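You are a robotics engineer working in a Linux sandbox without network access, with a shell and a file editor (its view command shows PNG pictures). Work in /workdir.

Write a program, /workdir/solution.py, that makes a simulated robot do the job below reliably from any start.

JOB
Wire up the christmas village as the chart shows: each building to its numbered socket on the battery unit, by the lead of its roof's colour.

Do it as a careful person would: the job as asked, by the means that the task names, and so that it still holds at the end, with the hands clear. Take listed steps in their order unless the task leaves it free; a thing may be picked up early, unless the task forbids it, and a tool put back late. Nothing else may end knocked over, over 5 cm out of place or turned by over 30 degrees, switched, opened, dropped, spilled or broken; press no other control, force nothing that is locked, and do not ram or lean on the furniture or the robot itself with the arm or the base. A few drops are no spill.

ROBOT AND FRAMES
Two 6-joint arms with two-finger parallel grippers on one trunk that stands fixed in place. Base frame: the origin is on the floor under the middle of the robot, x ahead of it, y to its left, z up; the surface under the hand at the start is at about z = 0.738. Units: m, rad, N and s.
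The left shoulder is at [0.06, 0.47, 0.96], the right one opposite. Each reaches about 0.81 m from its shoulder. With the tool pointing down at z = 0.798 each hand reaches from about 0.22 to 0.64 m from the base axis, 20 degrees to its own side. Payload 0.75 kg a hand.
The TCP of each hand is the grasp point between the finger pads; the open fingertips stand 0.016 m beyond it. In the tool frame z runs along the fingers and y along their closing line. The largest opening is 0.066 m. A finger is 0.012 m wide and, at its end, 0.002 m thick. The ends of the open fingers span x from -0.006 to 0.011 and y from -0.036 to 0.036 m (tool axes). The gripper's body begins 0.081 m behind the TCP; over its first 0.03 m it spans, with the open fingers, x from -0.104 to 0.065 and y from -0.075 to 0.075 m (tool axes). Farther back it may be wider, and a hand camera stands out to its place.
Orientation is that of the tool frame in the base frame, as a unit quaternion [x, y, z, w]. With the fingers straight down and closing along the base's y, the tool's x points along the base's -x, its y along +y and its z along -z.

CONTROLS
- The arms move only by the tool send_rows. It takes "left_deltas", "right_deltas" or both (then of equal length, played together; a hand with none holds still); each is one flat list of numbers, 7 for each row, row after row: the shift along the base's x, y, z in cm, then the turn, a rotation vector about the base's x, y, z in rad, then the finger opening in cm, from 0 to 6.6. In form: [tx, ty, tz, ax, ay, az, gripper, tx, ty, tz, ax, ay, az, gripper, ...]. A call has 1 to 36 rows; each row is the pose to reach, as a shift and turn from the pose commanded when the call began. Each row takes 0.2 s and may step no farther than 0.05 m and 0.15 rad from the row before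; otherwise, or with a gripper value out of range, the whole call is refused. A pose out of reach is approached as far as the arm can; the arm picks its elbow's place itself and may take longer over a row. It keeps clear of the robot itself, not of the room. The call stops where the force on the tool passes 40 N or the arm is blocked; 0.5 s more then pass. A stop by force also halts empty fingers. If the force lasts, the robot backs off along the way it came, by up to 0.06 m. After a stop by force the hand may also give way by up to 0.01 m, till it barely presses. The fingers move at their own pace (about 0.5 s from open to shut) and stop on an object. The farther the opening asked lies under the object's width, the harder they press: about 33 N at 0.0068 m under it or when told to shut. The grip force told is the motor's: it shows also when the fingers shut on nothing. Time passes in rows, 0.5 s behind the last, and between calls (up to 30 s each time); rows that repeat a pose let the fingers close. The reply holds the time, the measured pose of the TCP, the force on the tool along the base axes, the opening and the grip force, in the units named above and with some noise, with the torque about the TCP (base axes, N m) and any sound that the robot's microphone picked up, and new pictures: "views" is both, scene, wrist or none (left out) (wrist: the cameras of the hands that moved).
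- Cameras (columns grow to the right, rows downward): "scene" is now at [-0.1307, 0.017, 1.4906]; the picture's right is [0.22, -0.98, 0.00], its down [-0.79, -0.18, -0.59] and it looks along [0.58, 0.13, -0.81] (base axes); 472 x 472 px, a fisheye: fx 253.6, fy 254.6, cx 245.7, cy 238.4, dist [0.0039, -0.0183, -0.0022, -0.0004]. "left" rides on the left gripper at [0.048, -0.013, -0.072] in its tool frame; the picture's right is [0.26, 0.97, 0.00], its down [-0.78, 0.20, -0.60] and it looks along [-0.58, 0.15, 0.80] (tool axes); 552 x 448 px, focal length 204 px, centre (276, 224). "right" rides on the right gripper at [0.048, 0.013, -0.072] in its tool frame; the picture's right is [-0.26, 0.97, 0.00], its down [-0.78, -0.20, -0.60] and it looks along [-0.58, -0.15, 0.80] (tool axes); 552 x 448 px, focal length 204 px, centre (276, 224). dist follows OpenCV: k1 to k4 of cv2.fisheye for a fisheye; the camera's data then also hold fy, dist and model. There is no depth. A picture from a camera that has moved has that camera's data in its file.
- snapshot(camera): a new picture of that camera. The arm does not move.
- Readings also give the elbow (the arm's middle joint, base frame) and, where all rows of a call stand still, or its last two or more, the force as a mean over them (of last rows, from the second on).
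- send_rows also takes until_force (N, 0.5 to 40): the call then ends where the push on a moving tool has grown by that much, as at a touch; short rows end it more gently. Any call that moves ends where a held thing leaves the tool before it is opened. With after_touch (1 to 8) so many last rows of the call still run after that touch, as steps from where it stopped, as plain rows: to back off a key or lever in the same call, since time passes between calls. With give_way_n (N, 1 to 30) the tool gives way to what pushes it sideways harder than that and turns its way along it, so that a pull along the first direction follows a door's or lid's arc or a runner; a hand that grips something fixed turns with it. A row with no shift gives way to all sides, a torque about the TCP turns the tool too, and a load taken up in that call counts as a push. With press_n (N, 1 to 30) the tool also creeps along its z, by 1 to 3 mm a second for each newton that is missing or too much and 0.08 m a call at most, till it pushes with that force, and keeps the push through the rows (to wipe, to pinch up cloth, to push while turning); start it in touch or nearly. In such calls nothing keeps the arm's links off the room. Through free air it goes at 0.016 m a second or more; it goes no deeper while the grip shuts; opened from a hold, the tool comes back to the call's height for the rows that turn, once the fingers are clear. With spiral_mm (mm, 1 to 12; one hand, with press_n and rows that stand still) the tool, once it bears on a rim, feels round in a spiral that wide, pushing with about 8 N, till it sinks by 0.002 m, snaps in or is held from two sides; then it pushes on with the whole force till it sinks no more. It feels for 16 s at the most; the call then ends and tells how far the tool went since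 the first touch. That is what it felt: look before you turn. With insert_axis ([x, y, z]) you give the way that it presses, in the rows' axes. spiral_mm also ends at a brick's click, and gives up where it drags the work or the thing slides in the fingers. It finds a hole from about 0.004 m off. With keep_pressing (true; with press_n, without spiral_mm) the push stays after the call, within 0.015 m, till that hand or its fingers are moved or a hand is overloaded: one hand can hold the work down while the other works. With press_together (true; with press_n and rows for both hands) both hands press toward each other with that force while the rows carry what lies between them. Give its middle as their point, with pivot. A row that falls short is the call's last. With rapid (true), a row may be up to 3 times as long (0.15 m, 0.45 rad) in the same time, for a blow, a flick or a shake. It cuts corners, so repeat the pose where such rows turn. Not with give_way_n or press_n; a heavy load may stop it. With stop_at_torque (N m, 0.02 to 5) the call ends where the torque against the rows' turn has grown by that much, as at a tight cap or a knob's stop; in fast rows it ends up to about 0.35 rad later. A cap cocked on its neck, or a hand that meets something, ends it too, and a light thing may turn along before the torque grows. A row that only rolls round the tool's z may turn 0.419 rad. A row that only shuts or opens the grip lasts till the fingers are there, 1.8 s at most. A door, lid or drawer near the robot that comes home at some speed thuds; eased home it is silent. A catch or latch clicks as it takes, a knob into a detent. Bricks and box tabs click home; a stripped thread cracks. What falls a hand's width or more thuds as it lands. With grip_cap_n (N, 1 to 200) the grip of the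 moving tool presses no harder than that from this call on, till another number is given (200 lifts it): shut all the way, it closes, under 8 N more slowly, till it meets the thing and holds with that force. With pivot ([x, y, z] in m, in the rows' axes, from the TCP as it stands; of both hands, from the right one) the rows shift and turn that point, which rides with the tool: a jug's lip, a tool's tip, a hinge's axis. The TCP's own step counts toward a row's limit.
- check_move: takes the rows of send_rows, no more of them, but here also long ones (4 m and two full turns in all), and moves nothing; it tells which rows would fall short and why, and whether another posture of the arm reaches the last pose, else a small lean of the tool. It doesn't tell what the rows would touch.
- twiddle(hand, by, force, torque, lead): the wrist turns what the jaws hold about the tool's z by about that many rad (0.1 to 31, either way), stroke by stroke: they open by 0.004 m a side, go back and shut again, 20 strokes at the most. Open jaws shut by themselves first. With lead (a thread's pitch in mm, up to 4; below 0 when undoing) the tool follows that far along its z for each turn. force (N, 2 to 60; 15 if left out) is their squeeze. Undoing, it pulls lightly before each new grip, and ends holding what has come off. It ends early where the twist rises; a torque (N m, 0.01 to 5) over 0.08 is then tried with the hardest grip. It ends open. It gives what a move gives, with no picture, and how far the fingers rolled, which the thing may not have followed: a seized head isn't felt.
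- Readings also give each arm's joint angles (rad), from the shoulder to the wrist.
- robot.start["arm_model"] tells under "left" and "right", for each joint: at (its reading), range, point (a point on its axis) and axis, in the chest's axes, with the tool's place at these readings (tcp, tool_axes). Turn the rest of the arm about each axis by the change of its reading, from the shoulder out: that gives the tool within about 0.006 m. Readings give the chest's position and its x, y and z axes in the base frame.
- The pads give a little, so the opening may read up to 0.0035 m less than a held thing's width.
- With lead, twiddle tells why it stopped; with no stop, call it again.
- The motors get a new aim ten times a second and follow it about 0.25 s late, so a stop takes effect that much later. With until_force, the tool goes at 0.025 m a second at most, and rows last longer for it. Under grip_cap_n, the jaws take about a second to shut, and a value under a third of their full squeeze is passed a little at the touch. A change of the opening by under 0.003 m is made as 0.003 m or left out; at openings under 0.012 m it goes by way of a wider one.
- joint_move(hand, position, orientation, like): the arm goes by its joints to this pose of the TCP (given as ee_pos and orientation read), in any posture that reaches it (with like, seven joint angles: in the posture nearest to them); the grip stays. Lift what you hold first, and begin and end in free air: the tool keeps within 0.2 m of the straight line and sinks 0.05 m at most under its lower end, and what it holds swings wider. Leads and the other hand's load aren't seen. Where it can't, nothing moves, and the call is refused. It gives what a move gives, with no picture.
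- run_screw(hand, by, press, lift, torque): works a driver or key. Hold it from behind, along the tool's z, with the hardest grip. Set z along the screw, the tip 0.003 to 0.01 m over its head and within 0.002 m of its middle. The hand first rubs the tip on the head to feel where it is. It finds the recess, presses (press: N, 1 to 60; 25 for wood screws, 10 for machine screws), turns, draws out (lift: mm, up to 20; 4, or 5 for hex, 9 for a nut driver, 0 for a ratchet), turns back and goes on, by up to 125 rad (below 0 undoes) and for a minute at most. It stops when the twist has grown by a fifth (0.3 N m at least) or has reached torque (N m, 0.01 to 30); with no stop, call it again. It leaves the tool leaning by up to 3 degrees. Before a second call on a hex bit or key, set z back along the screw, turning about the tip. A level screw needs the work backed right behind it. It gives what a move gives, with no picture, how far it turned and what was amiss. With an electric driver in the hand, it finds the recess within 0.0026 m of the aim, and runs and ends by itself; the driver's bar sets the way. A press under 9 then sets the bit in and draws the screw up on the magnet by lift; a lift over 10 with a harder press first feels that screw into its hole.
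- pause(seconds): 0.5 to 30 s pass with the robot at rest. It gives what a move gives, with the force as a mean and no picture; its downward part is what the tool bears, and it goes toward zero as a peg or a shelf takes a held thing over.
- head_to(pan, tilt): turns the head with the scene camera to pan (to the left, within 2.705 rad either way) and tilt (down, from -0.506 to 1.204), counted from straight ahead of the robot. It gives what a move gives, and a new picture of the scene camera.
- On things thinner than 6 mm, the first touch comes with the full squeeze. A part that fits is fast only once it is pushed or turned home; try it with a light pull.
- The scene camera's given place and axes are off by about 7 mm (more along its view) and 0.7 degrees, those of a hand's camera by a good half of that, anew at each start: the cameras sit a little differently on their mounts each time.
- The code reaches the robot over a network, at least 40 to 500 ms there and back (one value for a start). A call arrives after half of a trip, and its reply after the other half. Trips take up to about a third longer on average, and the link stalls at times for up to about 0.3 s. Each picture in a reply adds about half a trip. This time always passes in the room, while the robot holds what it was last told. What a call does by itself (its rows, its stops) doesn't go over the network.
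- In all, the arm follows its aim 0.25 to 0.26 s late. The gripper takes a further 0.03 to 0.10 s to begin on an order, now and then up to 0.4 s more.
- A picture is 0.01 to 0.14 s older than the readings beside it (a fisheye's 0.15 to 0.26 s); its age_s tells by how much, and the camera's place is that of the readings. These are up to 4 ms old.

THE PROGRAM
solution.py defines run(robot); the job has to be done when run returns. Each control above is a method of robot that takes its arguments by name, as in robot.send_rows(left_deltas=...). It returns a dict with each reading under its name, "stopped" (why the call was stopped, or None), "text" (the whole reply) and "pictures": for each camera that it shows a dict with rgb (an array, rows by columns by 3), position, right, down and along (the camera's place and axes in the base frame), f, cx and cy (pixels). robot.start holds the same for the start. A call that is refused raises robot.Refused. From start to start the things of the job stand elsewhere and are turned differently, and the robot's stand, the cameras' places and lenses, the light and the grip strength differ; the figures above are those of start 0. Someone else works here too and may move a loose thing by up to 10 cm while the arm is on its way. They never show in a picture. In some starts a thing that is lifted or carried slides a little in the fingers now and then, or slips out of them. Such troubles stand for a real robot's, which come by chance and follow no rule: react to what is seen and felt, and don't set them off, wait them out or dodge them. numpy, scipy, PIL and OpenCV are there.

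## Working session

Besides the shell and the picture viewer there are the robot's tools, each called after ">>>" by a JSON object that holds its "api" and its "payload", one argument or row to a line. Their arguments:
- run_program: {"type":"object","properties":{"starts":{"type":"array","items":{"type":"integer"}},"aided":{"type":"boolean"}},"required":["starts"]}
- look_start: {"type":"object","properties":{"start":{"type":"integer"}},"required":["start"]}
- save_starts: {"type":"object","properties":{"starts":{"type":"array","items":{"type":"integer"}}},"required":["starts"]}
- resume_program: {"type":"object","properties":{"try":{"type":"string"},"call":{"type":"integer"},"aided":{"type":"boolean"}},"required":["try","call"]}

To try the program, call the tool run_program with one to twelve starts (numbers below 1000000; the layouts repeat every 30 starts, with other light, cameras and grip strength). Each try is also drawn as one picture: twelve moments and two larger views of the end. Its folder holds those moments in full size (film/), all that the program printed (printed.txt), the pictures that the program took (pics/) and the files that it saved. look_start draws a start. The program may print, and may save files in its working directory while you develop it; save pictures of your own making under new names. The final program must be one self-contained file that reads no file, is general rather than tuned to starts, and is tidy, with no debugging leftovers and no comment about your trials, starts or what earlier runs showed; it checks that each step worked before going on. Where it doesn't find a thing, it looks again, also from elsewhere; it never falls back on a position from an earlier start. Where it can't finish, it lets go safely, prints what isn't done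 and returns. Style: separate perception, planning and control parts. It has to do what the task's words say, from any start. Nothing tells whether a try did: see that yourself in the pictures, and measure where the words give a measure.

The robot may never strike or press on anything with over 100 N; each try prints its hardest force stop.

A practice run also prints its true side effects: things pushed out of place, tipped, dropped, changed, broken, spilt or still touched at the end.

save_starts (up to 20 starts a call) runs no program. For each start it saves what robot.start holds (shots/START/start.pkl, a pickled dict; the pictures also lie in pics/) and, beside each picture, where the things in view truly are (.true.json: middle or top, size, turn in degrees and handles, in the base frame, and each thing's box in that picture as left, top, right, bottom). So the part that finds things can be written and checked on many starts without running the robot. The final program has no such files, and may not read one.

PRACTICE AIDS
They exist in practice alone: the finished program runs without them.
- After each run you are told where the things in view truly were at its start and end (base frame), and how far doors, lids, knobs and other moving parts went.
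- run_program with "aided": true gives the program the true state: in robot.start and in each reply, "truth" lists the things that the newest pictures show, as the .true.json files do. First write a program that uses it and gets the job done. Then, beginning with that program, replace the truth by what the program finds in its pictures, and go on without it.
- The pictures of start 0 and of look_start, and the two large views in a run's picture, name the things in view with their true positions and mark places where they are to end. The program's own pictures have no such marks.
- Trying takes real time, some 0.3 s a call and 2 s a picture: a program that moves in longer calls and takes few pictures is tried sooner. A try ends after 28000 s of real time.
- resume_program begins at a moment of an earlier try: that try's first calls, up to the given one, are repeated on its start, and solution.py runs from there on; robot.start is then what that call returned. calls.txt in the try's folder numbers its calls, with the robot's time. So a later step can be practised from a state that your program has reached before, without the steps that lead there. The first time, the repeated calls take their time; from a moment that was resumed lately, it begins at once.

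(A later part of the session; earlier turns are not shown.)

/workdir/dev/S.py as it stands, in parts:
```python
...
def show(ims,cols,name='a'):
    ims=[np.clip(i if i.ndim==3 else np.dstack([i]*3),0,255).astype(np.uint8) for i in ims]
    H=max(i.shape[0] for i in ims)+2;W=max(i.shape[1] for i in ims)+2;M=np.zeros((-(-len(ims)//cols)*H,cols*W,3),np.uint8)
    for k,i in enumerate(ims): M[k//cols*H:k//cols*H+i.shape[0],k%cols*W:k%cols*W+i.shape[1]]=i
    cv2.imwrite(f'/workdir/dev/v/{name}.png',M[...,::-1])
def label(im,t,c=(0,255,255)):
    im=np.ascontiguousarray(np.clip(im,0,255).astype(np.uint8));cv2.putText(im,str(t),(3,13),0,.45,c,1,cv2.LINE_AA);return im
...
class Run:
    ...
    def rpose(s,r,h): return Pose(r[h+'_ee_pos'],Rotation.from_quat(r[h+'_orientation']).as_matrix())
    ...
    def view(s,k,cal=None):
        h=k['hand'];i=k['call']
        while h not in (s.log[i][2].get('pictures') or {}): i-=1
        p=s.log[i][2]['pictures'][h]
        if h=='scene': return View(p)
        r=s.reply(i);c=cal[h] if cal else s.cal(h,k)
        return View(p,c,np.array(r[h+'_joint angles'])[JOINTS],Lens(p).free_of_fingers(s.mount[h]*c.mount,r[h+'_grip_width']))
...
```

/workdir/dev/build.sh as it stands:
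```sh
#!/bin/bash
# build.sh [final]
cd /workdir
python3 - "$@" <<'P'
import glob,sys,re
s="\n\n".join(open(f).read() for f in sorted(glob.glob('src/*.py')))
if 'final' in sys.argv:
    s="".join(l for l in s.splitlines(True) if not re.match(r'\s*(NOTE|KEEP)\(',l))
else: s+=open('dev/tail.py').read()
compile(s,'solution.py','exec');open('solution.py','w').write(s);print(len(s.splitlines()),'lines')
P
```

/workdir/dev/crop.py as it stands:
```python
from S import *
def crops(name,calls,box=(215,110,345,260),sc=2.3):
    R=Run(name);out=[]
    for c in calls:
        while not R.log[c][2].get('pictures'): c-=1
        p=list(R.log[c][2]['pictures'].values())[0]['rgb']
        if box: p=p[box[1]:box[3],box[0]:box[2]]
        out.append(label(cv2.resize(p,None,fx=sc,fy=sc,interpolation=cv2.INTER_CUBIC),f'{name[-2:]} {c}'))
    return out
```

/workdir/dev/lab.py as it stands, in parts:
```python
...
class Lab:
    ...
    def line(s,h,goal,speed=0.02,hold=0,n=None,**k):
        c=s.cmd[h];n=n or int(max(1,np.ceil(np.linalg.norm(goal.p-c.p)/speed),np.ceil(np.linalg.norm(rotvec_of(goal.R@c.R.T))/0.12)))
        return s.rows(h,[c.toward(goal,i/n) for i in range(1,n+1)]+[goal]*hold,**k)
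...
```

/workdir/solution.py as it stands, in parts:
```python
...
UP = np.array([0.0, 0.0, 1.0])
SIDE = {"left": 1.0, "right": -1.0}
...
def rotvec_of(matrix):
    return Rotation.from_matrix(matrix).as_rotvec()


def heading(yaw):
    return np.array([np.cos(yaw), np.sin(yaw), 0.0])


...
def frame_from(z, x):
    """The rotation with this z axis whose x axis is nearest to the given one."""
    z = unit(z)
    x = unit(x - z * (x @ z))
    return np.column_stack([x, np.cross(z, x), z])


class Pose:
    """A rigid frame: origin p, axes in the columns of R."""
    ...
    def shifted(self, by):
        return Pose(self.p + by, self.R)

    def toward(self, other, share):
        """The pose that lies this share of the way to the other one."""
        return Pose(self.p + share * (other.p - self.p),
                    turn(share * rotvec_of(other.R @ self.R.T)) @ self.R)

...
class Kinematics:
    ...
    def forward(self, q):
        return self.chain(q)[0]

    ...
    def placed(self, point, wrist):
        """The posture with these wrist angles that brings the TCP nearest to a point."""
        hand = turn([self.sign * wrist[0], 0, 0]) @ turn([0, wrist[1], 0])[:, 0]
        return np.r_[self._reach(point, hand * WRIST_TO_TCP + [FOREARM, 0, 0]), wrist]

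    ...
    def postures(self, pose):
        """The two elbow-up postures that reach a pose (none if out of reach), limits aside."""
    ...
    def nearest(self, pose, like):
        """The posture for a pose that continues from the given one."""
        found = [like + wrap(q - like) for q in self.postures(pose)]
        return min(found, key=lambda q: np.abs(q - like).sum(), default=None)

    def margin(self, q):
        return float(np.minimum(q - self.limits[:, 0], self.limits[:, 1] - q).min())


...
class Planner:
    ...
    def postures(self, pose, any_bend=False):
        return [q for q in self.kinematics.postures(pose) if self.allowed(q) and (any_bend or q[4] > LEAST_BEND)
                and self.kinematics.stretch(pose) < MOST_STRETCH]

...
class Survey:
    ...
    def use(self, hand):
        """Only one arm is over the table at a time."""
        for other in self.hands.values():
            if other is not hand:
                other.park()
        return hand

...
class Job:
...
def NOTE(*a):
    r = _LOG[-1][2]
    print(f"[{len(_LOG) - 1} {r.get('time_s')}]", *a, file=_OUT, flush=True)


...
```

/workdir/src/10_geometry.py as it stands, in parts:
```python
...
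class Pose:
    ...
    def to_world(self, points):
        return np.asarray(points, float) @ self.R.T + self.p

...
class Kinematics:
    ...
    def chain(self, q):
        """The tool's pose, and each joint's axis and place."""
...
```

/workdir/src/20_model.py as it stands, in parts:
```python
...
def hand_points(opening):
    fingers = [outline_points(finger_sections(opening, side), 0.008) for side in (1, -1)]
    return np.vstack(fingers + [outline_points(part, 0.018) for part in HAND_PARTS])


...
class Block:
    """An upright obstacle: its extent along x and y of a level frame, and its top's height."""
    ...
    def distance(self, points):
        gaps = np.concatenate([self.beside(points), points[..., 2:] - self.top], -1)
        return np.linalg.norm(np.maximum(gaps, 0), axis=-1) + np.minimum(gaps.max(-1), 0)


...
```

```bash
cd /workdir && grep -B11 "HOME False" runs/022_start33/notes.txt | grep -v glide | cut -c1-250; grep -E "TRIAL|press|HOME|LANDED" runs/022_start35/notes.txt | awk -F'[][ ]' '$2>615 && $2<643 || $2<260' | cut -c1-420;  grep -E "TRIAL|LANDED" runs/022_start33/notes.txt | awk -F'[][ ]' '$2>615 && $2<660' | cut -c1-420
```

```text
[652 1035.8] TRIAL {"variant": 0, "ok": true, "tilt": [30], "trace": [[-3.9, -1.7, -0.7, 7.14], [-3.2, -1.4, -1.0, 7.84], [-1.0, -1.2, -2.2, 12.14], [0.1, -1.0, -2.9, 11.81], [0.1, -0.9, -3.1, 14.15], [0.5, -1.1, -3.4, 12.37]]}
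[653 1037.0]   press 8 [ 2.5 -1.1 -3.7] [3.78, 2.15, 14.3] [31]
[654 1038.1]   press 11 [ 3.7 -0.6 -4.9] [4.31, 2.75, 16.39] [35]
[655 1039.3]   press 14 [ 5.6 -0.5 -7.9] [6.57, 4.01, 15.82] [44]
[656 1040.5]   press 17 [  8.6  -0.  -14.6] [10.25, 7.27, 14.52] [63]
[657 1041.7]   HOME False 17 [  8.8  -0.1 -14.6] [64]
[130 None]   LANDED [ 8.1 -1.   0.2] [ 8.9 -0.8 -0. ]
[144 271.6] TRIAL {"variant": 3, "ok": false, "tilt": [2], "trace": [[0.0, 0.6, 1.5, 0.19], [-0.5, 0.5, -0.5, 2.24], [-0.8, -0.3, -2.8, 4.57], [-0.1, -2.4, -3.1, 2.41], [-0.1, -2.3, -3.0, -0.55], [0.1, 1.4, -1.8, -0.29], [-0.0, 1.1, -2.7, 4.22], [1.1, -1.4, -3.2, 4.58], [0.1, -0.3, -3.2, -1.07], [-2.0, 3.1, -3.2, 2.37]]}
[160 302.6] TRIAL {"variant": 3, "ok": false, "tilt": [9], "trace": [[-0.1, 0.7, 1.5, -1.86], [0.2, -0.1, -0.2, 4.34], [0.3, 0.0, -0.3, 8.03], [-0.5, 1.3, -1.9, 5.9], [-0.4, 1.3, -2.0, 8.02], [2.0, -5.9, -0.6, 4.17], [-3.1, -1.6, -0.6, 0.82], [-1.5, 3.5, 3.3, 1.42], [-1.5, 3.5, -0.7, 3.22], [-2.3, -3.9, -0.2, 0.63]]}
[176 333.6] TRIAL {"variant": 3, "ok": false, "tilt": [10], "trace": [[-0.4, -1.4, 2.5, -1.83], [-0.4, -1.5, -0.7, 2.42], [-1.7, -0.5, -1.6, 0.08], [2.7, 3.0, 3.9, 0.32], [-1.9, 0.8, -0.4, 0.71], [-3.5, -4.4, 0.9, 0.63], [-2.6, -1.2, -0.9, -0.47], [2.1, 1.2, 6.0, 0.74], [-1.4, 1.5, 4.1, -1.21], [-4.5, -2.6, 9.7, 0.43]]}
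[185 348.5] TRIAL {"variant": 2, "ok": true, "tilt": [10], "trace": [[-0.3, 0.3, 2.2, 1.1], [0.9, -0.8, -0.8, 1.37], [-0.1, -0.3, -2.1, 1.18], [-0.5, 1.6, -1.7, 1.29], [0.6, 0.2, -3.5, 8.85]]}
[186 349.8]   press 8 [ 0.3  0.3 -4.7] [-0.72, 0.77, 12.72] [11]
[187 351.1]   press 11 [-0.2  0.3 -5.9] [1.31, 1.25, 14.45] [11]
[188 352.4]   press 14 [-0.1  0.2 -6.1] [0.39, 1.38, 17.39] [11]
[189 353.7]   press 17 [-0.2  0.3 -6.4] [1.94, 1.91, 21.03] [11]
[190 355.0]   press 20 [-0.2  0.  -6.7] [-0.96, 2.19, 25.17] [11]
[191 356.3]   press 23 [-0.3  0.1 -7.7] [-1.33, 2.15, 26.27] [11]
[192 357.6]   press 26 [ -3.5   0.6 -14.8] [1.71, 1.74, 24.25] [1]
[193 359.0]   HOME True 26 [ -3.7   0.5 -14.5] [1]
[228 None]   LANDED [ 6.5 -2.2  0.2] [ 6.8 -2.  -0. ]
[240 431.9] TRIAL {"variant": 2, "ok": true, "tilt": [7], "trace": [[-2.1, 1.2, 0.1, 1.44], [-0.4, 0.1, -1.2, 3.39], [0.6, -0.7, -2.6, 6.28], [0.8, -0.8, -3.1, 5.87], [-0.5, 0.5, -2.8, 1.12], [-0.9, 1.2, -3.1, 3.07], [-0.9, 1.1, -3.3, 9.58], [-0.6, 0.1, -3.7, 8.98]]}
[241 433.1]   press 8 [-1.1  0.1 -3.9] [-1.01, 0.98, 11.63] [7]
[242 434.5]   press 11 [-1.2  0.4 -4.7] [3.34, -0.35, 13.39] [7]
[243 435.8]   press 14 [-1.2  0.6 -5.4] [3.06, -0.64, 15.62] [7]
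[244 437.1]   press 17 [-1.1  0.4 -5.8] [1.77, -0.08, 20.83] [7]
[245 438.4]   press 20 [-1.6  0.6 -5.8] [1.77, 0.09, 23.97] [7]
[246 439.7]   press 23 [ -3.6   0.8 -11.2] [3.47, -1.12, 20.61] [1]
[247 441.0]   HOME True 23 [ -3.7   0.9 -10.8] [1]
[621 1050.7] TRIAL {"variant": 3, "ok": false, "tilt": [6], "trace": [[-0.2, 0.1, 1.2, 0.69], [0.4, 0.3, -0.4, 2.1], [0.2, 0.4, -0.8, 5.32], [0.9, 0.5, -1.2, 7.17], [0.3, 1.0, -0.8, -0.09], [-1.4, -1.8, 5.2, 0.0], [-1.6, 1.5, 2.4, -1.02], [2.5, 2.1, 12.8, 0.98], [-2.3, 1.7, 10.5, -1.11], [-3.9, -3.4, 19.8, 0.37]]}
[632 1071.5] TRIAL {"variant": 2, "ok": true, "tilt": [13], "trace": [[0.1, 0.4, 2.0, 0.9], [0.8, -0.5, 0.2, 3.03], [-1.3, 0.2, -0.6, 2.7], [-3.1, 1.3, -1.5, 1.58], [-1.6, 0.4, -3.0, 11.26], [0.2, 0.7, -3.8, 10.93]]}
[633 1072.8]   press 8 [ 2.1  0.8 -4. ] [0.88, -1.4, 12.35] [13]
[634 1074.1]   press 11 [ 1.8  0.7 -4.3] [0.74, -1.31, 14.64] [13]
[635 1075.4]   press 14 [ 1.9  0.9 -4.9] [1.96, -1.31, 16.56] [13]
[636 1076.8]   press 17 [ 2.1  0.7 -5.3] [-0.51, -0.29, 20.61] [13]
[637 1078.0]   press 20 [ 2.   0.8 -5.9] [0.33, -0.87, 23.78] [13]
[638 1079.3]   press 23 [ 2.   0.8 -6.1] [0.68, -0.05, 24.26] [13]
[639 1080.6]   press 26 [ 2.   0.5 -7. ] [-0.26, -0.52, 28.81] [13]
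[640 1081.9]   press 29 [ 1.9  0.4 -7.3] [-0.58, 1.01, 30.56] [13]
[641 1083.4]   HOME False 29 [ 1.6  0.5 -6.9] [13]
[624 986.4] TRIAL {"variant": 3, "ok": false, "tilt": [13], "trace": [[-2.2, -0.9, 0.0, 3.81], [-0.7, 1.4, -0.0, 5.1], [-1.5, -0.2, 0.2, 2.44], [-1.3, -2.8, 2.5, 0.81], [-2.0, -2.2, 0.1, 7.66], [-1.9, 2.8, 0.0, 4.35], [-3.0, 1.2, 0.1, 2.62], [-1.2, -2.3, 2.4, 0.88], [-2.2, -2.2, -0.2, 7.65], [1.5, -0.0, -1.7, 3.91]]}
[640 1015.6] TRIAL {"variant": 0, "ok": false, "tilt": [19], "trace": [[-3.0, -1.9, 0.1, 2.96], [-2.6, -1.6, -0.2, 8.21], [-0.8, -1.1, -0.7, 14.07], [-0.6, -1.0, -0.8, 14.09], [-0.6, -1.0, -0.8, 13.37], [-0.3, -1.0, -1.1, 13.94], [-0.2, -1.0, -1.1, 13.5], [-0.1, -0.9, -1.2, 13.86], [-0.1, -0.9, -1.0, 13.76], [1.4, -0.6, -1.6, 14.07]]}
[652 1035.8] TRIAL {"variant": 0, "ok": true, "tilt": [30], "trace": [[-3.9, -1.7, -0.7, 7.14], [-3.2, -1.4, -1.0, 7.84], [-1.0, -1.2, -2.2, 12.14], [0.1, -1.0, -2.9, 11.81], [0.1, -0.9, -3.1, 14.15], [0.5, -1.1, -3.4, 12.37]]}
```

```bash
cd /workdir && cat > dev/x4.py <<'E'

def _probe(self):
    rng = np.random.default_rng(1)
    self.survey.use(None)
    out = []
    for name, count in (("right", 520), ("left", 80)):
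        arm = self.arms[name]; kin = arm.kinematics; s = SIDE[name]; n = 0
        while n < count:
            along = heading(rng.uniform(-np.pi, np.pi)); dip = np.radians(rng.choice([42, 48, 48, 57, 66, 84]))
            R = frame_from(along * np.cos(dip) - UP * np.sin(dip), UP * (-1 if dip < .75 else 1))
            goal = Pose([rng.uniform(0.06, 0.26), s * rng.uniform(-0.1, 0.6), rng.choice([0.745, 0.745, 0.76, 0.8, 0.86, 0.95])], R)
            start = goal.shifted(np.array([rng.uniform(0.12, 0.22), rng.uniform(-.03, .03), rng.choice([0, 0, 0.1])]))
            qs = self.hands[name].planner.postures(start)
            if not qs: continue
            path = [kin.nearest(start.toward(goal, t), qs[0]) for t in np.linspace(0, 1, 9)]
            if any(q is None or kin.margin(q) < 0.02 or q[4] < 0.2 for q in path[:7]): continue
            mid = kin.placed(start.p + [0, 0, 0.1], qs[0][3:])
            aims = [kin.forward(q) for q in np.linspace(arm.angles, mid, 6)[1:]] + [start, goal]
            rows = [[*100 * (a.p - arm.aim.p), *rotvec_of(a.R @ arm.aim.R.T), 2.6] for a in aims]
            try:
                r = arm.robot.check_move(**{f"{name}_deltas": np.round(rows, 5).ravel().tolist()})
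            except arm.robot.Refused as e:
                NOTE("refused", e); continue
            n += 1
            out.append((name, start.p, goal.p, R, qs[0], {k: v for k, v in r.items() if k != "truth"}))
            if n % 50 == 0: pickle.dump(out, open("probe.pkl", "wb"))
    pickle.dump(out, open("probe.pkl", "wb"))
Job.run = _probe
E
dev/build.sh && cat dev/x4.py >> solution.py
```

```text
1814 lines
```

>>> {"api": "run_program", "payload": {
  "starts": [33],
  "aided": true
}}

```text
start 33: the program ran to its end; ended at 51 s after 604 calls; force stops 0; side effects: none; picture: runs/023_start33/film.png
truly, at the start (base frame, m): red lead middle [0.317, 0.194, 0.739]; red plug middle [0.228, 0.064, 0.743], turned 150.0 degrees; red plug middle [0.259, 0.045, 0.743], turned 150.0 degrees; blue lead middle [0.355, 0.301, 0.739]; blue plug middle [0.341, 0.157, 0.743], turned -174.0 degrees; blue plug middle [0.388, 0.162, 0.743], turned 175.0 degrees; yellow lead middle [0.457, 0.257, 0.739]; yellow plug middle [0.435, 0.114, 0.743], turned 178.0 degrees; yellow plug middle [0.472, 0.113, 0.743], turned 178.0 degrees; green lead middle [0.234, -0.389, 0.739]; green plug middle [0.26, -0.247, 0.743], turned -18.0 degrees; green plug middle [0.296, -0.259, 0.743], turned -18.0 degrees; orange lead middle [0.329, -0.268, 0.739]; orange plug middle [0.242, -0.152, 0.743], turned 23.0 degrees; orange plug middle [0.277, -0.137, 0.743], turned 23.0 degrees; purple lead middle [0.449, -0.385, 0.739]
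truly, at the end (base frame, m): red lead middle [0.317, 0.194, 0.739]; red plug middle [0.228, 0.064, 0.743], turned 150.0 degrees; red plug middle [0.259, 0.045, 0.743], turned 150.0 degrees; blue lead middle [0.355, 0.301, 0.739]; blue plug middle [0.341, 0.157, 0.743], turned -174.0 degrees; blue plug middle [0.388, 0.162, 0.743], turned 175.0 degrees; yellow lead middle [0.457, 0.257, 0.739]; yellow plug middle [0.435, 0.114, 0.743], turned 178.0 degrees; yellow plug middle [0.472, 0.113, 0.743], turned 178.0 degrees; green lead middle [0.234, -0.389, 0.739]; green plug middle [0.26, -0.247, 0.743], turned -18.0 degrees; green plug middle [0.296, -0.259, 0.743], turned -18.0 degrees; orange lead middle [0.329, -0.268, 0.739]; orange plug middle [0.242, -0.152, 0.743], turned 23.0 degrees; orange plug middle [0.277, -0.137, 0.743], turned 23.0 degrees; purple lead middle [0.449, -0.385, 0.739]
```

```bash
cd /workdir && tail -2 runs/023_start33/notes.txt; python3 - <<'E'
import pickle,re,collections
P=pickle.load(open('/workdir/runs/023_start33/probe.pkl','rb'))
for p in P[:4]: print(p[5])
print(collections.Counter(m for p in P for m in re.findall(r'row \d+: ([^;]*);',p[5]['text'])))
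E
```

```text
[4 11.1]  go right 1 [ -7. -22. 114.   0.  88.  -7.]
[604 None] real 86 cpu 2
{'stopped': None, 'text': 'every row is in reach', 'every row is in reach': '', 'pictures': {}, '_aim': {'left': (array([0.29949881, 0.50113536, 1.05472022]), array([[-9.99820063e-01,  4.03927301e-04,  1.89651843e-02],
       [ 4.80860273e-04,  9.99991674e-01,  4.05215206e-03],
       [-1.89633896e-02,  4.06054254e-03, -9.99811933e-01]])), 'right': (array([ 0.2992227 , -0.50077789,  1.05471405]), array([[-9.99845343e-01, -3.80049547e-04,  1.75825516e-02],
       [-4.19887574e-04,  9.99997353e-01, -2.26213437e-03],
       [-1.75816453e-02, -2.26916721e-03, -9.99842856e-01]]))}}
{'stopped': None, 'text': "right hand would fall short: row 7 (row 7: the arm would meet the robot's body; short by 0.087 m and 0.0 rad; no clear posture reaches the last pose from here)", 'right hand would fall short': "row 7 (row 7: the arm would meet the robot's body; short by 0.087 m and 0.0 rad; no clear posture reaches the last pose from here)", 'pictures': {}, '_aim': {'left': (array([0.29949881, 0.50113536, 1.05472022]), array([[-9.99820063e-01,  4.03927301e-04,  1.89651843e-02],
       [ 4.80860273e-04,  9.99991674e-01,  4.05215206e-03],
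       [-1.89633896e-02,  4.06054254e-03, -9.99811933e-01]])), 'right': (array([ 0.2992227 , -0.50077789,  1.05471405]), array([[-9.99845343e-01, -3.80049547e-04,  1.75825516e-02],
       [-4.19887574e-04,  9.99997353e-01, -2.26213437e-03],
       [-1.75816453e-02, -2.26916721e-03, -9.99842856e-01]]))}}
{'stopped': None, 'text': "right hand would fall short: row 7 (row 7: the arm would meet the robot's body; short by 0.133 m and 0.0 rad; no clear posture reaches the last pose from here)", 'right hand would fall short': "row 7 (row 7: the arm would meet the robot's body; short by 0.133 m and 0.0 rad; no clear posture reaches the last pose from here)", 'pictures': {}, '_aim': {'left': (array([0.29949881, 0.50113536, 1.05472022]), array([[-9.99820063e-01,  4.03927301e-04,  1.89651843e-02],
       [ 4.80860273e-04,  9.99991674e-01,  4.05215206e-03],
       [-1.89633896e-02,  4.06054254e-03, -9.99811933e-01]])), 'right': (array([ 0.2992227 , -0.50077789,  1.05471405]), array([[-9.99845343e-01, -3.80049547e-04,  1.75825516e-02],
       [-4.19887574e-04,  9.99997353e-01, -2.26213437e-03],
       [-1.75816453e-02, -2.26916721e-03, -9.99842856e-01]]))}}
{'stopped': None, 'text': "right hand would fall short: row 7 (row 7: the arm would meet the robot's body; short by 0.064 m and 0.0 rad; no clear posture reaches the last pose from here)", 'right hand would fall short': "row 7 (row 7: the arm would meet the robot's body; short by 0.064 m and 0.0 rad; no clear posture reaches the last pose from here)", 'pictures': {}, '_aim': {'left': (array([0.29949881, 0.50113536, 1.05472022]), array([[-9.99820063e-01,  4.03927301e-04,  1.89651843e-02],
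       [ 4.80860273e-04,  9.99991674e-01,  4.05215206e-03],
       [-1.89633896e-02,  4.06054254e-03, -9.99811933e-01]])), 'right': (array([ 0.2992227 , -0.50077789,  1.05471405]), array([[-9.99845343e-01, -3.80049547e-04,  1.75825516e-02],
       [-4.19887574e-04,  9.99997353e-01, -2.26213437e-03],
       [-1.75816453e-02, -2.26916721e-03, -9.99842856e-01]]))}}
Counter({"the arm would meet the robot's body": 343, 'joint 6 at its end (1 is at the shoulder)': 46, 'the arm is stretched': 6, 'joint 4 at its end (1 is at the shoulder)': 5, "the arm can't take that pose from this posture": 1, 'joint 5 at its end (1 is at the shoulder)': 1})
```

```bash
cd /workdir && cat > dev/body.py <<'E'
from S import *
import re
R=Run('023_start33');P=pickle.load(open(R.name+'/probe.pkl','rb'))
hit,free=[],[]
for h,a,b,M,q0,r in P:
    t=r['text'];kin=R.kin[h];rows=re.findall(r'row (\d+): ([^;]*); short by ([\d.]+) m and ([\d.]+)',t)
    L=np.linalg.norm(b-a)
    if not rows: free+=[(h,kin.nearest(Pose(b,M),q0))]
    elif t.split('short: ')[1].startswith('row 7 (') and float(rows[0][3])<.02:
        q=kin.nearest(Pose(b+(a-b)*float(rows[0][2])/L,M),q0)
        (hit if 'body' in rows[0][1] else free).append((h,q))
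hit=[x for x in hit if x[1] is not None];free=[x for x in free if x[1] is not None]
def parts(h,q):
    tool,_,pl=R.kin[h].chain(q);return tool,pl
if __name__=='__main__':
    print(len(hit),len(free));ims=[]
    for zs in ((0.7,0.775),(0.775,0.87),(0.87,1.2)):
        im=np.full((700,420,3),255,np.uint8);px=lambda p,s:(int(40+p[0]*800),int(200+p[1]*s*800))
        for g in np.arange(0,.5,.1): cv2.line(im,px([g,-1],1),px([g,1],1),(220,220,220));cv2.line(im,px([-1,g],1),px([1,g],1),(220,220,220))
        for h,q in hit:
            tool,pl=parts(h,q)
            if zs[0]<tool.p[2]<zs[1]:
                cv2.line(im,px(tool.p,SIDE[h]),px(pl[3],SIDE[h]),(150,150,150),1,cv2.LINE_AA);cv2.circle(im,px(tool.p,SIDE[h]),2,(255,0,0),-1);cv2.circle(im,px(pl[3],SIDE[h]),2,(0,0,255),-1)
        cv2.circle(im,px([.06,.47],1),6,(0,150,0),-1);cv2.circle(im,px([0,0],1),6,(0,150,0),-1);ims.append(im)
    show(ims,3)
E
cd dev && python3 body.py
```

```text
309 200
```

View /workdir/dev/v/a.png

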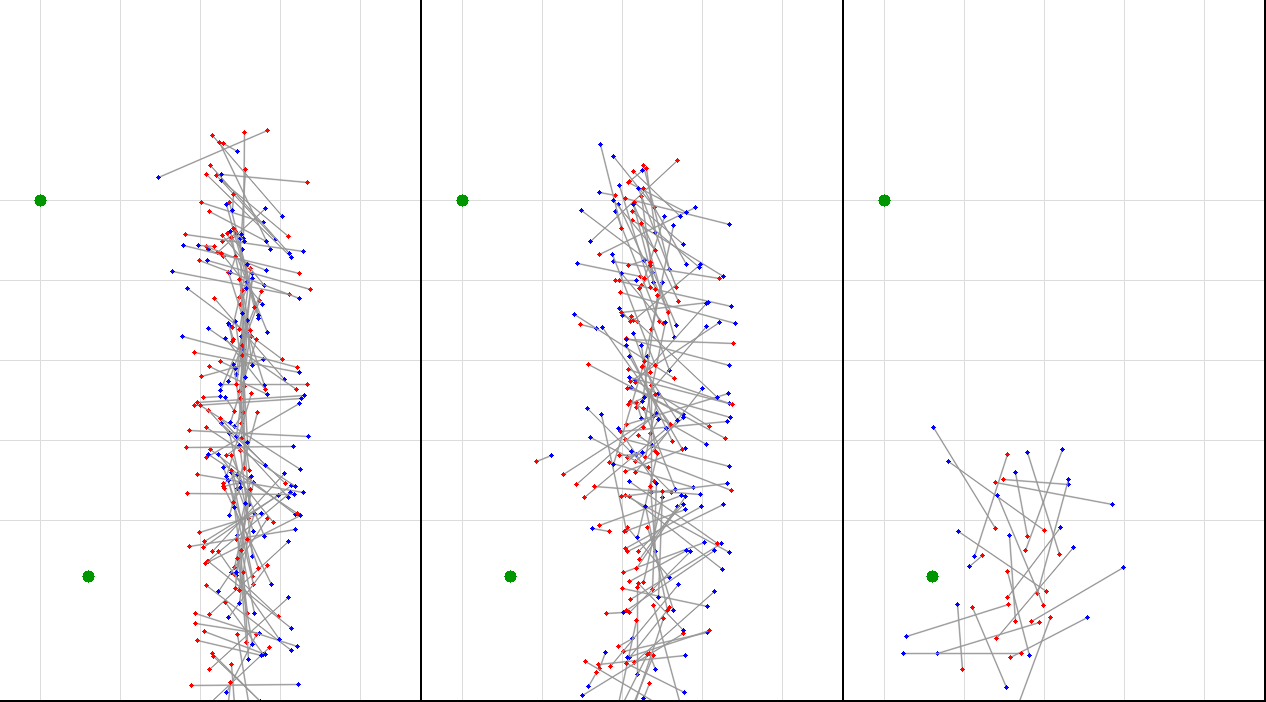

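```bash
cd /workdir/dev && cat > t.py <<'E'
from body import *
H=[parts(*x)+(SIDE[x[0]],) for x in hit];F=[parts(*x)+(SIDE[x[0]],) for x in free]
low=[x for x in H if x[0].p[2]<.83]
def d1(x,t): return Block(Pose([0,0,0]),(-1,x[0]),(-2,2),x[1]).distance(t.to_world(hand_points(.026))).min()-x[2]
s=least_squares(lambda x:[d1(x,t) for t,_,_ in low],[.16,.83,.02],loss='soft_l1',f_scale=.005)
print(s.x*1e3,np.percentile(s.fun,[0,5,25,50,75,95,100])*1e3)
def box(x,p):
    g=np.stack([p[...,0]-x[0],np.maximum(p[...,2]-x[1],x[2]-p[...,2])],-1);return np.linalg.norm(np.maximum(g,0),axis=-1)+np.minimum(g.max(-1),0)
PP=np.array([t.p for t,_,_ in low]);RR=np.array([t.R for t,_,_ in low])
for op in (.026,.066):
    W=PP[:,None]+np.einsum('nij,kj->nki',RR,hand_points(op))
    s=least_squares(lambda x:box(x,W).min(1)-x[3],[.16,.83,.78,.02],loss='soft_l1',f_scale=.005)
    print(op,s.x*1e3,np.percentile(s.fun,[0,5,25,50,75,95,100])*1e3)
x=s.x
for k in np.argsort(s.fun)[list(range(8))+list(range(-12,0))]:
    print(round(s.fun[k]*1e3),PP[k],'z',RR[k][:,2],'up',round(RR[k][2,0],1),hand_points(op)[box(x,W[k]).argmin()]*1e3)
E
python3 t.py
```

```text
[201.51 855.88 -21.92] [-37.41 -13.65  -5.88  -0.48   6.16  13.93  17.61]
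0.026 [218.49 865.64 734.37 -35.54] [-21.57 -13.98  -6.32  -0.04   6.39  12.27  17.33]
0.066 [193.33 837.23 746.   -14.35] [-17.8   -9.46  -1.89   0.36   1.84   5.05  15.42]
-18 [ 0.29 -0.56  0.74] z [ 0.49  0.46 -0.74] up 0.7 [-100.4  -22.  -135. ]
-18 [ 0.27 -0.22  0.8 ] z [ 0.63 -0.4  -0.67] up -0.7 [ 67. -28. -82.]
-14 [ 0.33 -0.23  0.76] z [ 0.54 -0.   -0.84] up 0.5 [-118.  -22. -135.]
-14 [0.33 0.02 0.76] z [ 0.54 -0.05 -0.84] up 0.5 [-118.     -7.33 -135.  ]
-14 [ 0.31 -0.05  0.76] z [ 0.42 -0.35 -0.84] up 0.5 [-118.   22. -135.]
-13 [0.28 0.09 0.76] z [ 0.68  0.3  -0.67] up -0.7 [ 35.  75. -98.]
-13 [ 0.31 -0.35  0.74] z [ 0.4  -0.37 -0.84] up 0.5 [-118.   22. -135.]
-12 [ 0.29 -0.4   0.75] z [ 0.34 -0.43 -0.84] up 0.5 [-118.   22. -135.]
5 [ 0.23 -0.04  0.76] z [-0.25  0.62 -0.74] up 0.7 [ 30. -60. -55.]
5 [ 0.23 -0.57  0.8 ] z [-0.04  0.1  -0.99] up 0.1 [ 16.94 -48.12 -20.44]
5 [ 0.22 -0.1   0.8 ] z [ 0.4  -0.08 -0.91] up 0.4 [-13.5  56.  -42. ]
6 [ 0.24 -0.51  0.78] z [-0.17  0.65 -0.74] up 0.7 [-13.75 -75.   -81.  ]
6 [0.24 0.06 0.8 ] z [ 0.26  0.31 -0.91] up 0.4 [-12.   -53.38 -34.81]
6 [ 0.32 -0.09  0.74] z [ 0.72 -0.18 -0.67] up -0.7 [  35.    -35.   -149.29]
6 [ 0.31 -0.12  0.76] z [ 0.73 -0.15 -0.67] up -0.7 [  35.    -35.   -132.14]
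7 [0.23 0.33 0.8 ] z [ 0.36  0.19 -0.91] up 0.4 [-12.   -53.38 -34.81]
7 [0.24 0.08 0.81] z [ 0.43  0.33 -0.84] up 0.5 [-10.5  -50.75 -27.63]
9 [0.26 0.51 0.8 ] z [ 0.14  0.65 -0.74] up 0.7 [-16. -60. -55.]
15 [ 0.26 -0.35  0.76] z [ 0.08  0.06 -0.99] up 0.1 [-30. -75. -81.]
15 [ 0.26 -0.51  0.8 ] z [ 0.25  0.32 -0.91] up 0.4 [-14.75 -58.   -48.5 ]
```

```bash
cd /workdir/dev && cat > t.py <<'E'
from body import *
H=[parts(*x)+(SIDE[x[0]],) for x in hit];F=[parts(*x)+(SIDE[x[0]],) for x in free]
X=[]
for name in ('022_start31','022_start33'):
    Q=Run(name)
    for i,(n,k,r) in enumerate(Q.log):
        if any('out of reach' in x for x in r):
            h='left' if 'left_deltas' in k else 'right';X.append((Q.rpose(r,h),r[h+'_grip_width'],i))
def world(L,op=.066): return np.array([t[0].to_world(hand_points(op)) for t in L])
low=[x for x in H if x[0].p[2]<.83];W=world(low)
for m in (0,.005,.01,.015,.02,.03):
    B=lambda x:Block(Pose([0,0,0]),(-1,x[0]),(-2,2),x[1])
    s=least_squares(lambda x:B(x).distance(W).min(1)-m,[.179-m,.823-m],loss='soft_l1',f_scale=.003);print(m,s.x*1e3,s.cost*1e4,np.percentile(s.fun,[0,5,25,50,75,95,100])*1e3)
    if m==.015: b=B(s.x)
for t,op,i in X: d=b.distance(t.to_world(hand_points(round(op,3))));print(i,round(d.min()*1e3),op,hand_points(round(op,3))[d.argmin()]*1e3,t.to_world(hand_points(round(op,3)))[d.argmin()]*1e3)
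for t,pl,s in H:
    w=t.to_world(hand_points(.066));d=b.distance(w).min()
    if d>.025:
        r=np.hypot(w[:,0]-.06,w[:,1]*s-.47);k=r.argmin();print(f'{d*1e3:.0f}/r{r.min()*1e3:.0f}z{w[k,2]:.2f}',end=' ')
print(np.sort(b.distance(world(F)).min(1))[:12]*1e3)
E
python3 t.py
```

```text
0 [177.78 826.71] 17.662807855490207 [-35.59 -12.79  -3.62   0.38   2.29   5.38  18.18]
0.005 [172.92 823.04] 19.065866806941013 [-35.74 -12.94  -4.11   0.21   2.26   5.82  16.85]
0.01 [167.74 820.48] 20.19186133957149 [-35.56 -12.76  -4.05   0.29   2.49   6.38  14.41]
0.015 [163.01 816.77] 21.293032575133097 [-35.83 -13.02  -3.87   0.16   2.56   7.23  13.12]
0.02 [158.19 813.62] 22.24036147518121 [-36.01 -13.2   -3.62   0.1    2.88   7.93  11.32]
0.03 [147.8 810.7] 23.06676949790548 [-35.62 -12.94  -4.16   0.24   3.1    6.99   9.65]
525 14 0.0101 [-113.     22.   -121.67] [173.66 122.84 826.43]
527 19 0.0101 [-103.   22.  -95.] [167.39 113.15 835.71]
644 15 0.0258 [-30.  75. -81.] [166.39 202.92 831.31]
657 16 0.0258 [-30.  75. -81.] [171.67 191.87 830.25]
827 16 0.0258 [-30.  75. -81.] [169.28 188.74 831.45]
840 16 0.026 [-30.  75. -81.] [170.62 189.28 830.28]
413 11 0.0105 [ 18.75 -75.   -81.  ] [ 173.56 -309.55  819.96]
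414 11 0.0105 [ 18.75 -75.   -81.  ] [ 173.56 -309.55  819.96]
488 19 0.0259 [-108.     22.   -108.33] [178.89  14.78 826.62]
498 18 0.0259 [-103.   22.  -95.] [171.02  23.09 832.42]
510 17 0.0259 [-103.  -22.  -95.] [167.53  48.26 832.99]
762 3 0.0259 [-118.   22. -135.] [ 162.05 -222.85  820.03]
765 3 0.0227 [-118.   22. -135.] [ 161.19 -224.05  820.17]
772 23 0.0259 [-108.     22.   -108.33] [ 177.57 -222.37  835.07]
782 14 0.0255 [-103.   22.  -95.] [155.08 -13.36 830.32]
792 16 0.0255 [-103.   22.  -95.] [165.39  14.75 832.63]
40/r96z0.96 29/r120z0.86 27/r104z0.88 58/r85z0.97 26/r91z0.94 36/r89z0.95 28/r75z0.97 80/r59z1.00 28/r107z0.89 31/r114z0.85 119/r37z1.04 28/r83z0.94 73/r82z0.99 76/r79z0.99 29/r83z0.94 117/r50z1.03 64/r104z0.90 31/r119z0.85 31/r116z0.85 28/r103z0.94 124/r29z1.15 118/r2z1.08 118/r6z1.15 30/r66z0.95 119/r25z1.02 121/r8z1.09 126/r41z0.95 74/r99z0.90 91/r53z0.95 39/r112z0.86 34/r114z0.85 117/r39z1.03 140/r52z1.01 33/r107z0.95 32/r53z1.09 28/r74z0.94 49/r85z0.95 88/r83z0.91 31/r96z0.94 124/r23z1.02 31/r119z0.85 136/r22z1.02 119/r51z1.01 177/r6z1.05 [-20.38  11.7   12.61  12.82  13.09  13.79  14.17  19.59  19.63  20.73  20.91  22.35]
```

```bash
cd /workdir && cat > dev/tr.py <<'E'
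import glob,json,sys
V=[int(v) for v in sys.argv[2].split(',')] if len(sys.argv)>2 else None
least=int(sys.argv[3]) if len(sys.argv)>3 else 0
for f in sorted(glob.glob(f'/workdir/runs/{sys.argv[1]}_*/notes.txt')):
    for l in open(f):
        if 'LANDED' in l: land=l.split('LANDED')[1].split(']')[0].split()[-1];n=0
        if 'TRIAL' in l:
            t=json.loads(l.split('TRIAL')[1]);n+=1
            shown=(V is None or t['variant'] in V) and (len(t['trace'])>=least or not t['ok']) and n==1
            if shown: print(f[23:25],l.split()[0][1:],'v%d'%t['variant'],'L'+land,'ok' if t['ok'] else 'NO',t['tilt'],' '.join('('+','.join(f'{v:g}' for v in p[:3])+f'|{p[3]:.0f})' for p in t['trace'][1:]),end='' if t['ok'] else '\n')
        if 'HOME' in l and shown: print(' H',' '.join(l.split('HOME')[1].split()[1:]))
E
python3 dev/tr.py 022 0,2
```

```text
30 549 v0 L-0.6 ok [4] (1.3,-0.4,-0.7|5) (1.3,-0.5,-0.8|6) (-1.4,-0.6,-2.2|1) (-0.6,-0.7,-4|10) H 14 [-1.1 -0.7 -9. ] [3]
30 597 v2 L1.1 ok [2] (-0.2,-0.6,-0.7|5) (-0.1,-0.5,-0.9|11) (-0.1,0.1,-1.3|12) (-0.1,0,-1.2|13) (-1.5,0.3,-3.4|8) H 14 [-2. 0.1 -9.2] [2]
30 786 v0 L-1.4 ok [1] (0.3,0.2,-0.9|2) (-0.1,-0,-1.4|3) (-0.1,-0.1,-1.4|2) (0.8,-0.1,-3.2|7) (1.2,-0.1,-3.7|7) H 11 [ 0.4 -0.2 -8. ] [1]
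30 831 v2 L-0.2 ok [1] (0.1,-0,-0.8|2) (-0.8,0.6,-3.7|7) H 11 [-1.7 0.6 -9.4] [1]
30 1193 v2 L0.1 ok [0] (0.4,0.5,-0.4|2) (-1.1,-0.5,-2.5|7) (-1.5,-0.6,-3.2|5) (-1.5,-0.7,-3.5|2) H 11 [-1.8 -0.7 -9. ] [1]
31 206 v0 L0.1 ok [1] (-0.3,0.2,-0.3|2) (-0.3,0.2,-2|11) (-0.4,0.1,-2.2|11) (-0.4,0.1,-2.2|11) (-0.3,0.1,-2.2|12) (-0.3,0.1,-2.2|11) (-0.7,0,-3.9|11) H 20 [-1.5 0.3 -9.3] [2]
31 252 v0 L0.9 ok [1] (-0.3,0.2,-1|2) (-1.9,0.1,-3.4|5) H 11 [-4.7 0.8 -8.2] [3]
31 400 v0 L-0.3 ok [1] (0.8,-0.1,-0.8|3) (-1.2,0.5,-2|3) (-1.7,0.9,-2|3) (-0.9,0.4,-3.4|9) H 23 [-3.8 0.8 -9.2] [4]
31 495 v2 L0.1 ok [1] (0.2,0.3,-1.1|2) (-0.4,0.5,-1.9|2) (-1.3,-1.2,-2.5|1) (-1,-1.2,-3.6|8) H 14 [-1.8 -1.3 -9.4] [2]
31 794 v0 L0.8 NO [5] (-0.1,-0,-0.2|2) (-0.4,-0.2,-1.3|12) (-0.4,-0.2,-1.4|13) (-1.3,-0.4,-2.1|11) (-1.3,-0.2,-2.3|12) (-1.3,-0.1,-2.3|13) (-0.8,0.1,-2.5|13) (-0.8,0,-2.5|13) (-0.2,-0.1,-2.7|14)
33 246 v0 L-1.9 ok [1] (0.2,-0.3,-0.3|2) (-0.6,-0.5,-1.4|1) (-0.9,0.1,-1.2|1) (0.3,0.3,-3.8|8) H 14 [-0.2 0.4 -9.4] [1]
33 296 v0 L-1.8 ok [1] (-0.1,0.8,-0.2|2) (0.1,1,-2.3|6) (0.4,0.6,-3.9|6) H 11 [-2. 1.5 -8.8] [0]
33 343 v2 L-0.3 ok [1] (-0.2,-0.4,-0.7|2) (0.5,0.1,-2.1|5) (0.7,0.6,-3.8|6) H 14 [-0.2 0.7 -9.1] [3]
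33 387 v0 L0.5 ok [0] (-0.5,0.4,-0.6|2) (-0.8,-0.1,-3.4|5) H 14 [-2.4 -0.5 -9.5] [2]
33 471 v0 L-1.3 ok [2] (1.7,0.8,-0.7|3) (-0.1,0.3,-3.8|8) H 11 [-0.4 0.4 -9.1] [1]
33 699 v2 L-3. ok [3] (0.4,0.2,-1|5) (0.4,-0,-2.9|10) (0,0.2,-3.1|10) (0.3,-0.2,-3.3|13) H 20 [ 1.4 0.8 -10.4] [5]
35 240 v2 L0.2 ok [7] (-0.4,0.1,-1.2|3) (0.6,-0.7,-2.6|6) (0.8,-0.8,-3.1|6) (-0.5,0.5,-2.8|1) (-0.9,1.2,-3.1|3) (-0.9,1.1,-3.3|10) (-0.6,0.1,-3.7|9) H 23 [ -3.7 0.9 -10.8] [1]
35 290 v0 L-0.1 ok [0] (-0.1,0.1,-0.4|2) (-0.6,0.5,-2.6|7) (-0.6,0.2,-3.3|10) H 23 [-1.8 0.5 -9.2] [1]
35 341 v2 L0.3 ok [1] (0,0.5,-0.2|2) (-1.4,0.3,-1.8|1) (-1.6,-0.5,-1.5|-0) (-1.6,-0.3,-4|8) H 14 [-3.9 -0.8 -9.6] [1]
35 386 v0 L-0.6 ok [1] (-0.1,-0.4,-0.2|2) (-0.6,-0.2,-3.4|8) H 14 [-2. -0.4 -8.2] [3]
35 816 v0 L0.1 ok [0] (-0,0.4,-1|6) (-0.8,-0.4,-1.4|4) (-1.3,-0.7,-1.7|1) (-1.3,0.3,-4.1|9) H 14 [-2.2 0.4 -9.6] [0]
35 920 v0 L-0. ok [3] (0.5,0.1,0.3|-1) (-0.5,-0.6,-1.6|2) (-2.2,-1.7,-0.7|-0) (-1,-0,-3.8|9) H 14 [-1.8 -0.3 -9.2] [3]
```

```bash
cd /workdir && cat > dev/moved.py <<'E'
"""moved.py NNN: when the unit or a building moved (aided runs)"""
from S import *
for d in sorted(glob.glob(f'/workdir/runs/{sys.argv[1]}_*')):
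    log=pickle.load(open(d+'/log.pkl','rb'))[0];first={};last={};out=[]
    for i,(n,k,r) in enumerate(log):
        for t in r.get('truth') or []:
            if 'plug' in t['name'] or 'lead' in t['name'] or 'centre' not in t: continue
            c=np.r_[np.array(t['centre'][:2])*1e3,t.get('yaw') or 0];first.setdefault(t['name'],c);last.setdefault(t['name'],(c,i))
            if np.abs(c-last[t['name']][0]).max()>5: out.append(f"{t['name'][-7:]}@{last[t['name']][1]}-{i}{np.round(c-first[t['name']]).astype(int).tolist()}");last[t['name']]=(c,i)
            else: last[t['name']]=(last[t['name']][0],i)
    print(d[-7:],' '.join(out))
E
cd dev; python3 moved.py 022; grep -E "INSERT|PICK|LAY" ../runs/022_start33/notes.txt | awk -F'[][ ]' '$2>520 && $2<700' | cut -c1-150; cat > t.py <<'E'
from crop import *
R=Run('022_start33')
ks=[k for k in R.kept if 590<k['call']<670]
print([(k['kind'],k['call']) for k in ks])
ims=[label(R.view(k).rgb[::-1,::-1],k['call']) for k in ks if k['kind'] in('landed','home','seated')]
ims+=[cv2.resize(R.view(k).rgb[150:280,170:330],(552,448),interpolation=cv2.INTER_CUBIC) for k in ks if k['kind']=='scene'][-1:]
show(ims,2)
E
python3 t.py
```

```text
start30 cottage@675-676[-22, 19, -17] cottage@679-680[-28, 25, -20] cottage@703-704[-44, 25, -15]
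start31 
start33 
start35 
[530 None] LAY left Plug(colour='red', middle=array([0.3257, 0.0934, 0.7377]), axis=array([-0.766 , -0.6428,  0.    ]), score=1.0)
[543 None] PICK left Plug(colour='red', middle=array([0.3245, 0.0955, 0.7377]), axis=array([-0.7623, -0.6472,  0.    ]), score=0.0) [48.  0.] 1.479700
[555 None] INSERT red lead at the battery unit [ 0.3892 -0.0369  0.7677] -10 1.3067927846185334
[587 None] PICK right Plug(colour='purple', middle=array([ 0.4564, -0.2312,  0.7377]), axis=array([-0.2547,  0.967 , -0.    ]), score=0.0) [ 48. -13.]
[599 None] INSERT purple lead at the battery unit [ 0.3822 -0.0763  0.7677] -10 0.0
[669 None] PICK left Plug(colour='yellow', middle=array([0.4206, 0.0804, 0.7377]), axis=array([ 0.5875, -0.8092, -0.    ]), score=0.0) [ 48. -26.] 8.1
[681 None] INSERT yellow lead at the battery unit [ 0.3753 -0.1157  0.7677] -16 1.2292271284930198
[('pick', 591), ('pick', 593), ('held', 599), ('held', 602), ('hole', 602), ('held', 604), ('hole', 604), ('held', 606), ('hole', 606), ('held', 610), ('landed', 610), ('held', 626), ('held', 642), ('home', 658), ('seated', 662), ('scene', 663), ('leads', 669)]
```

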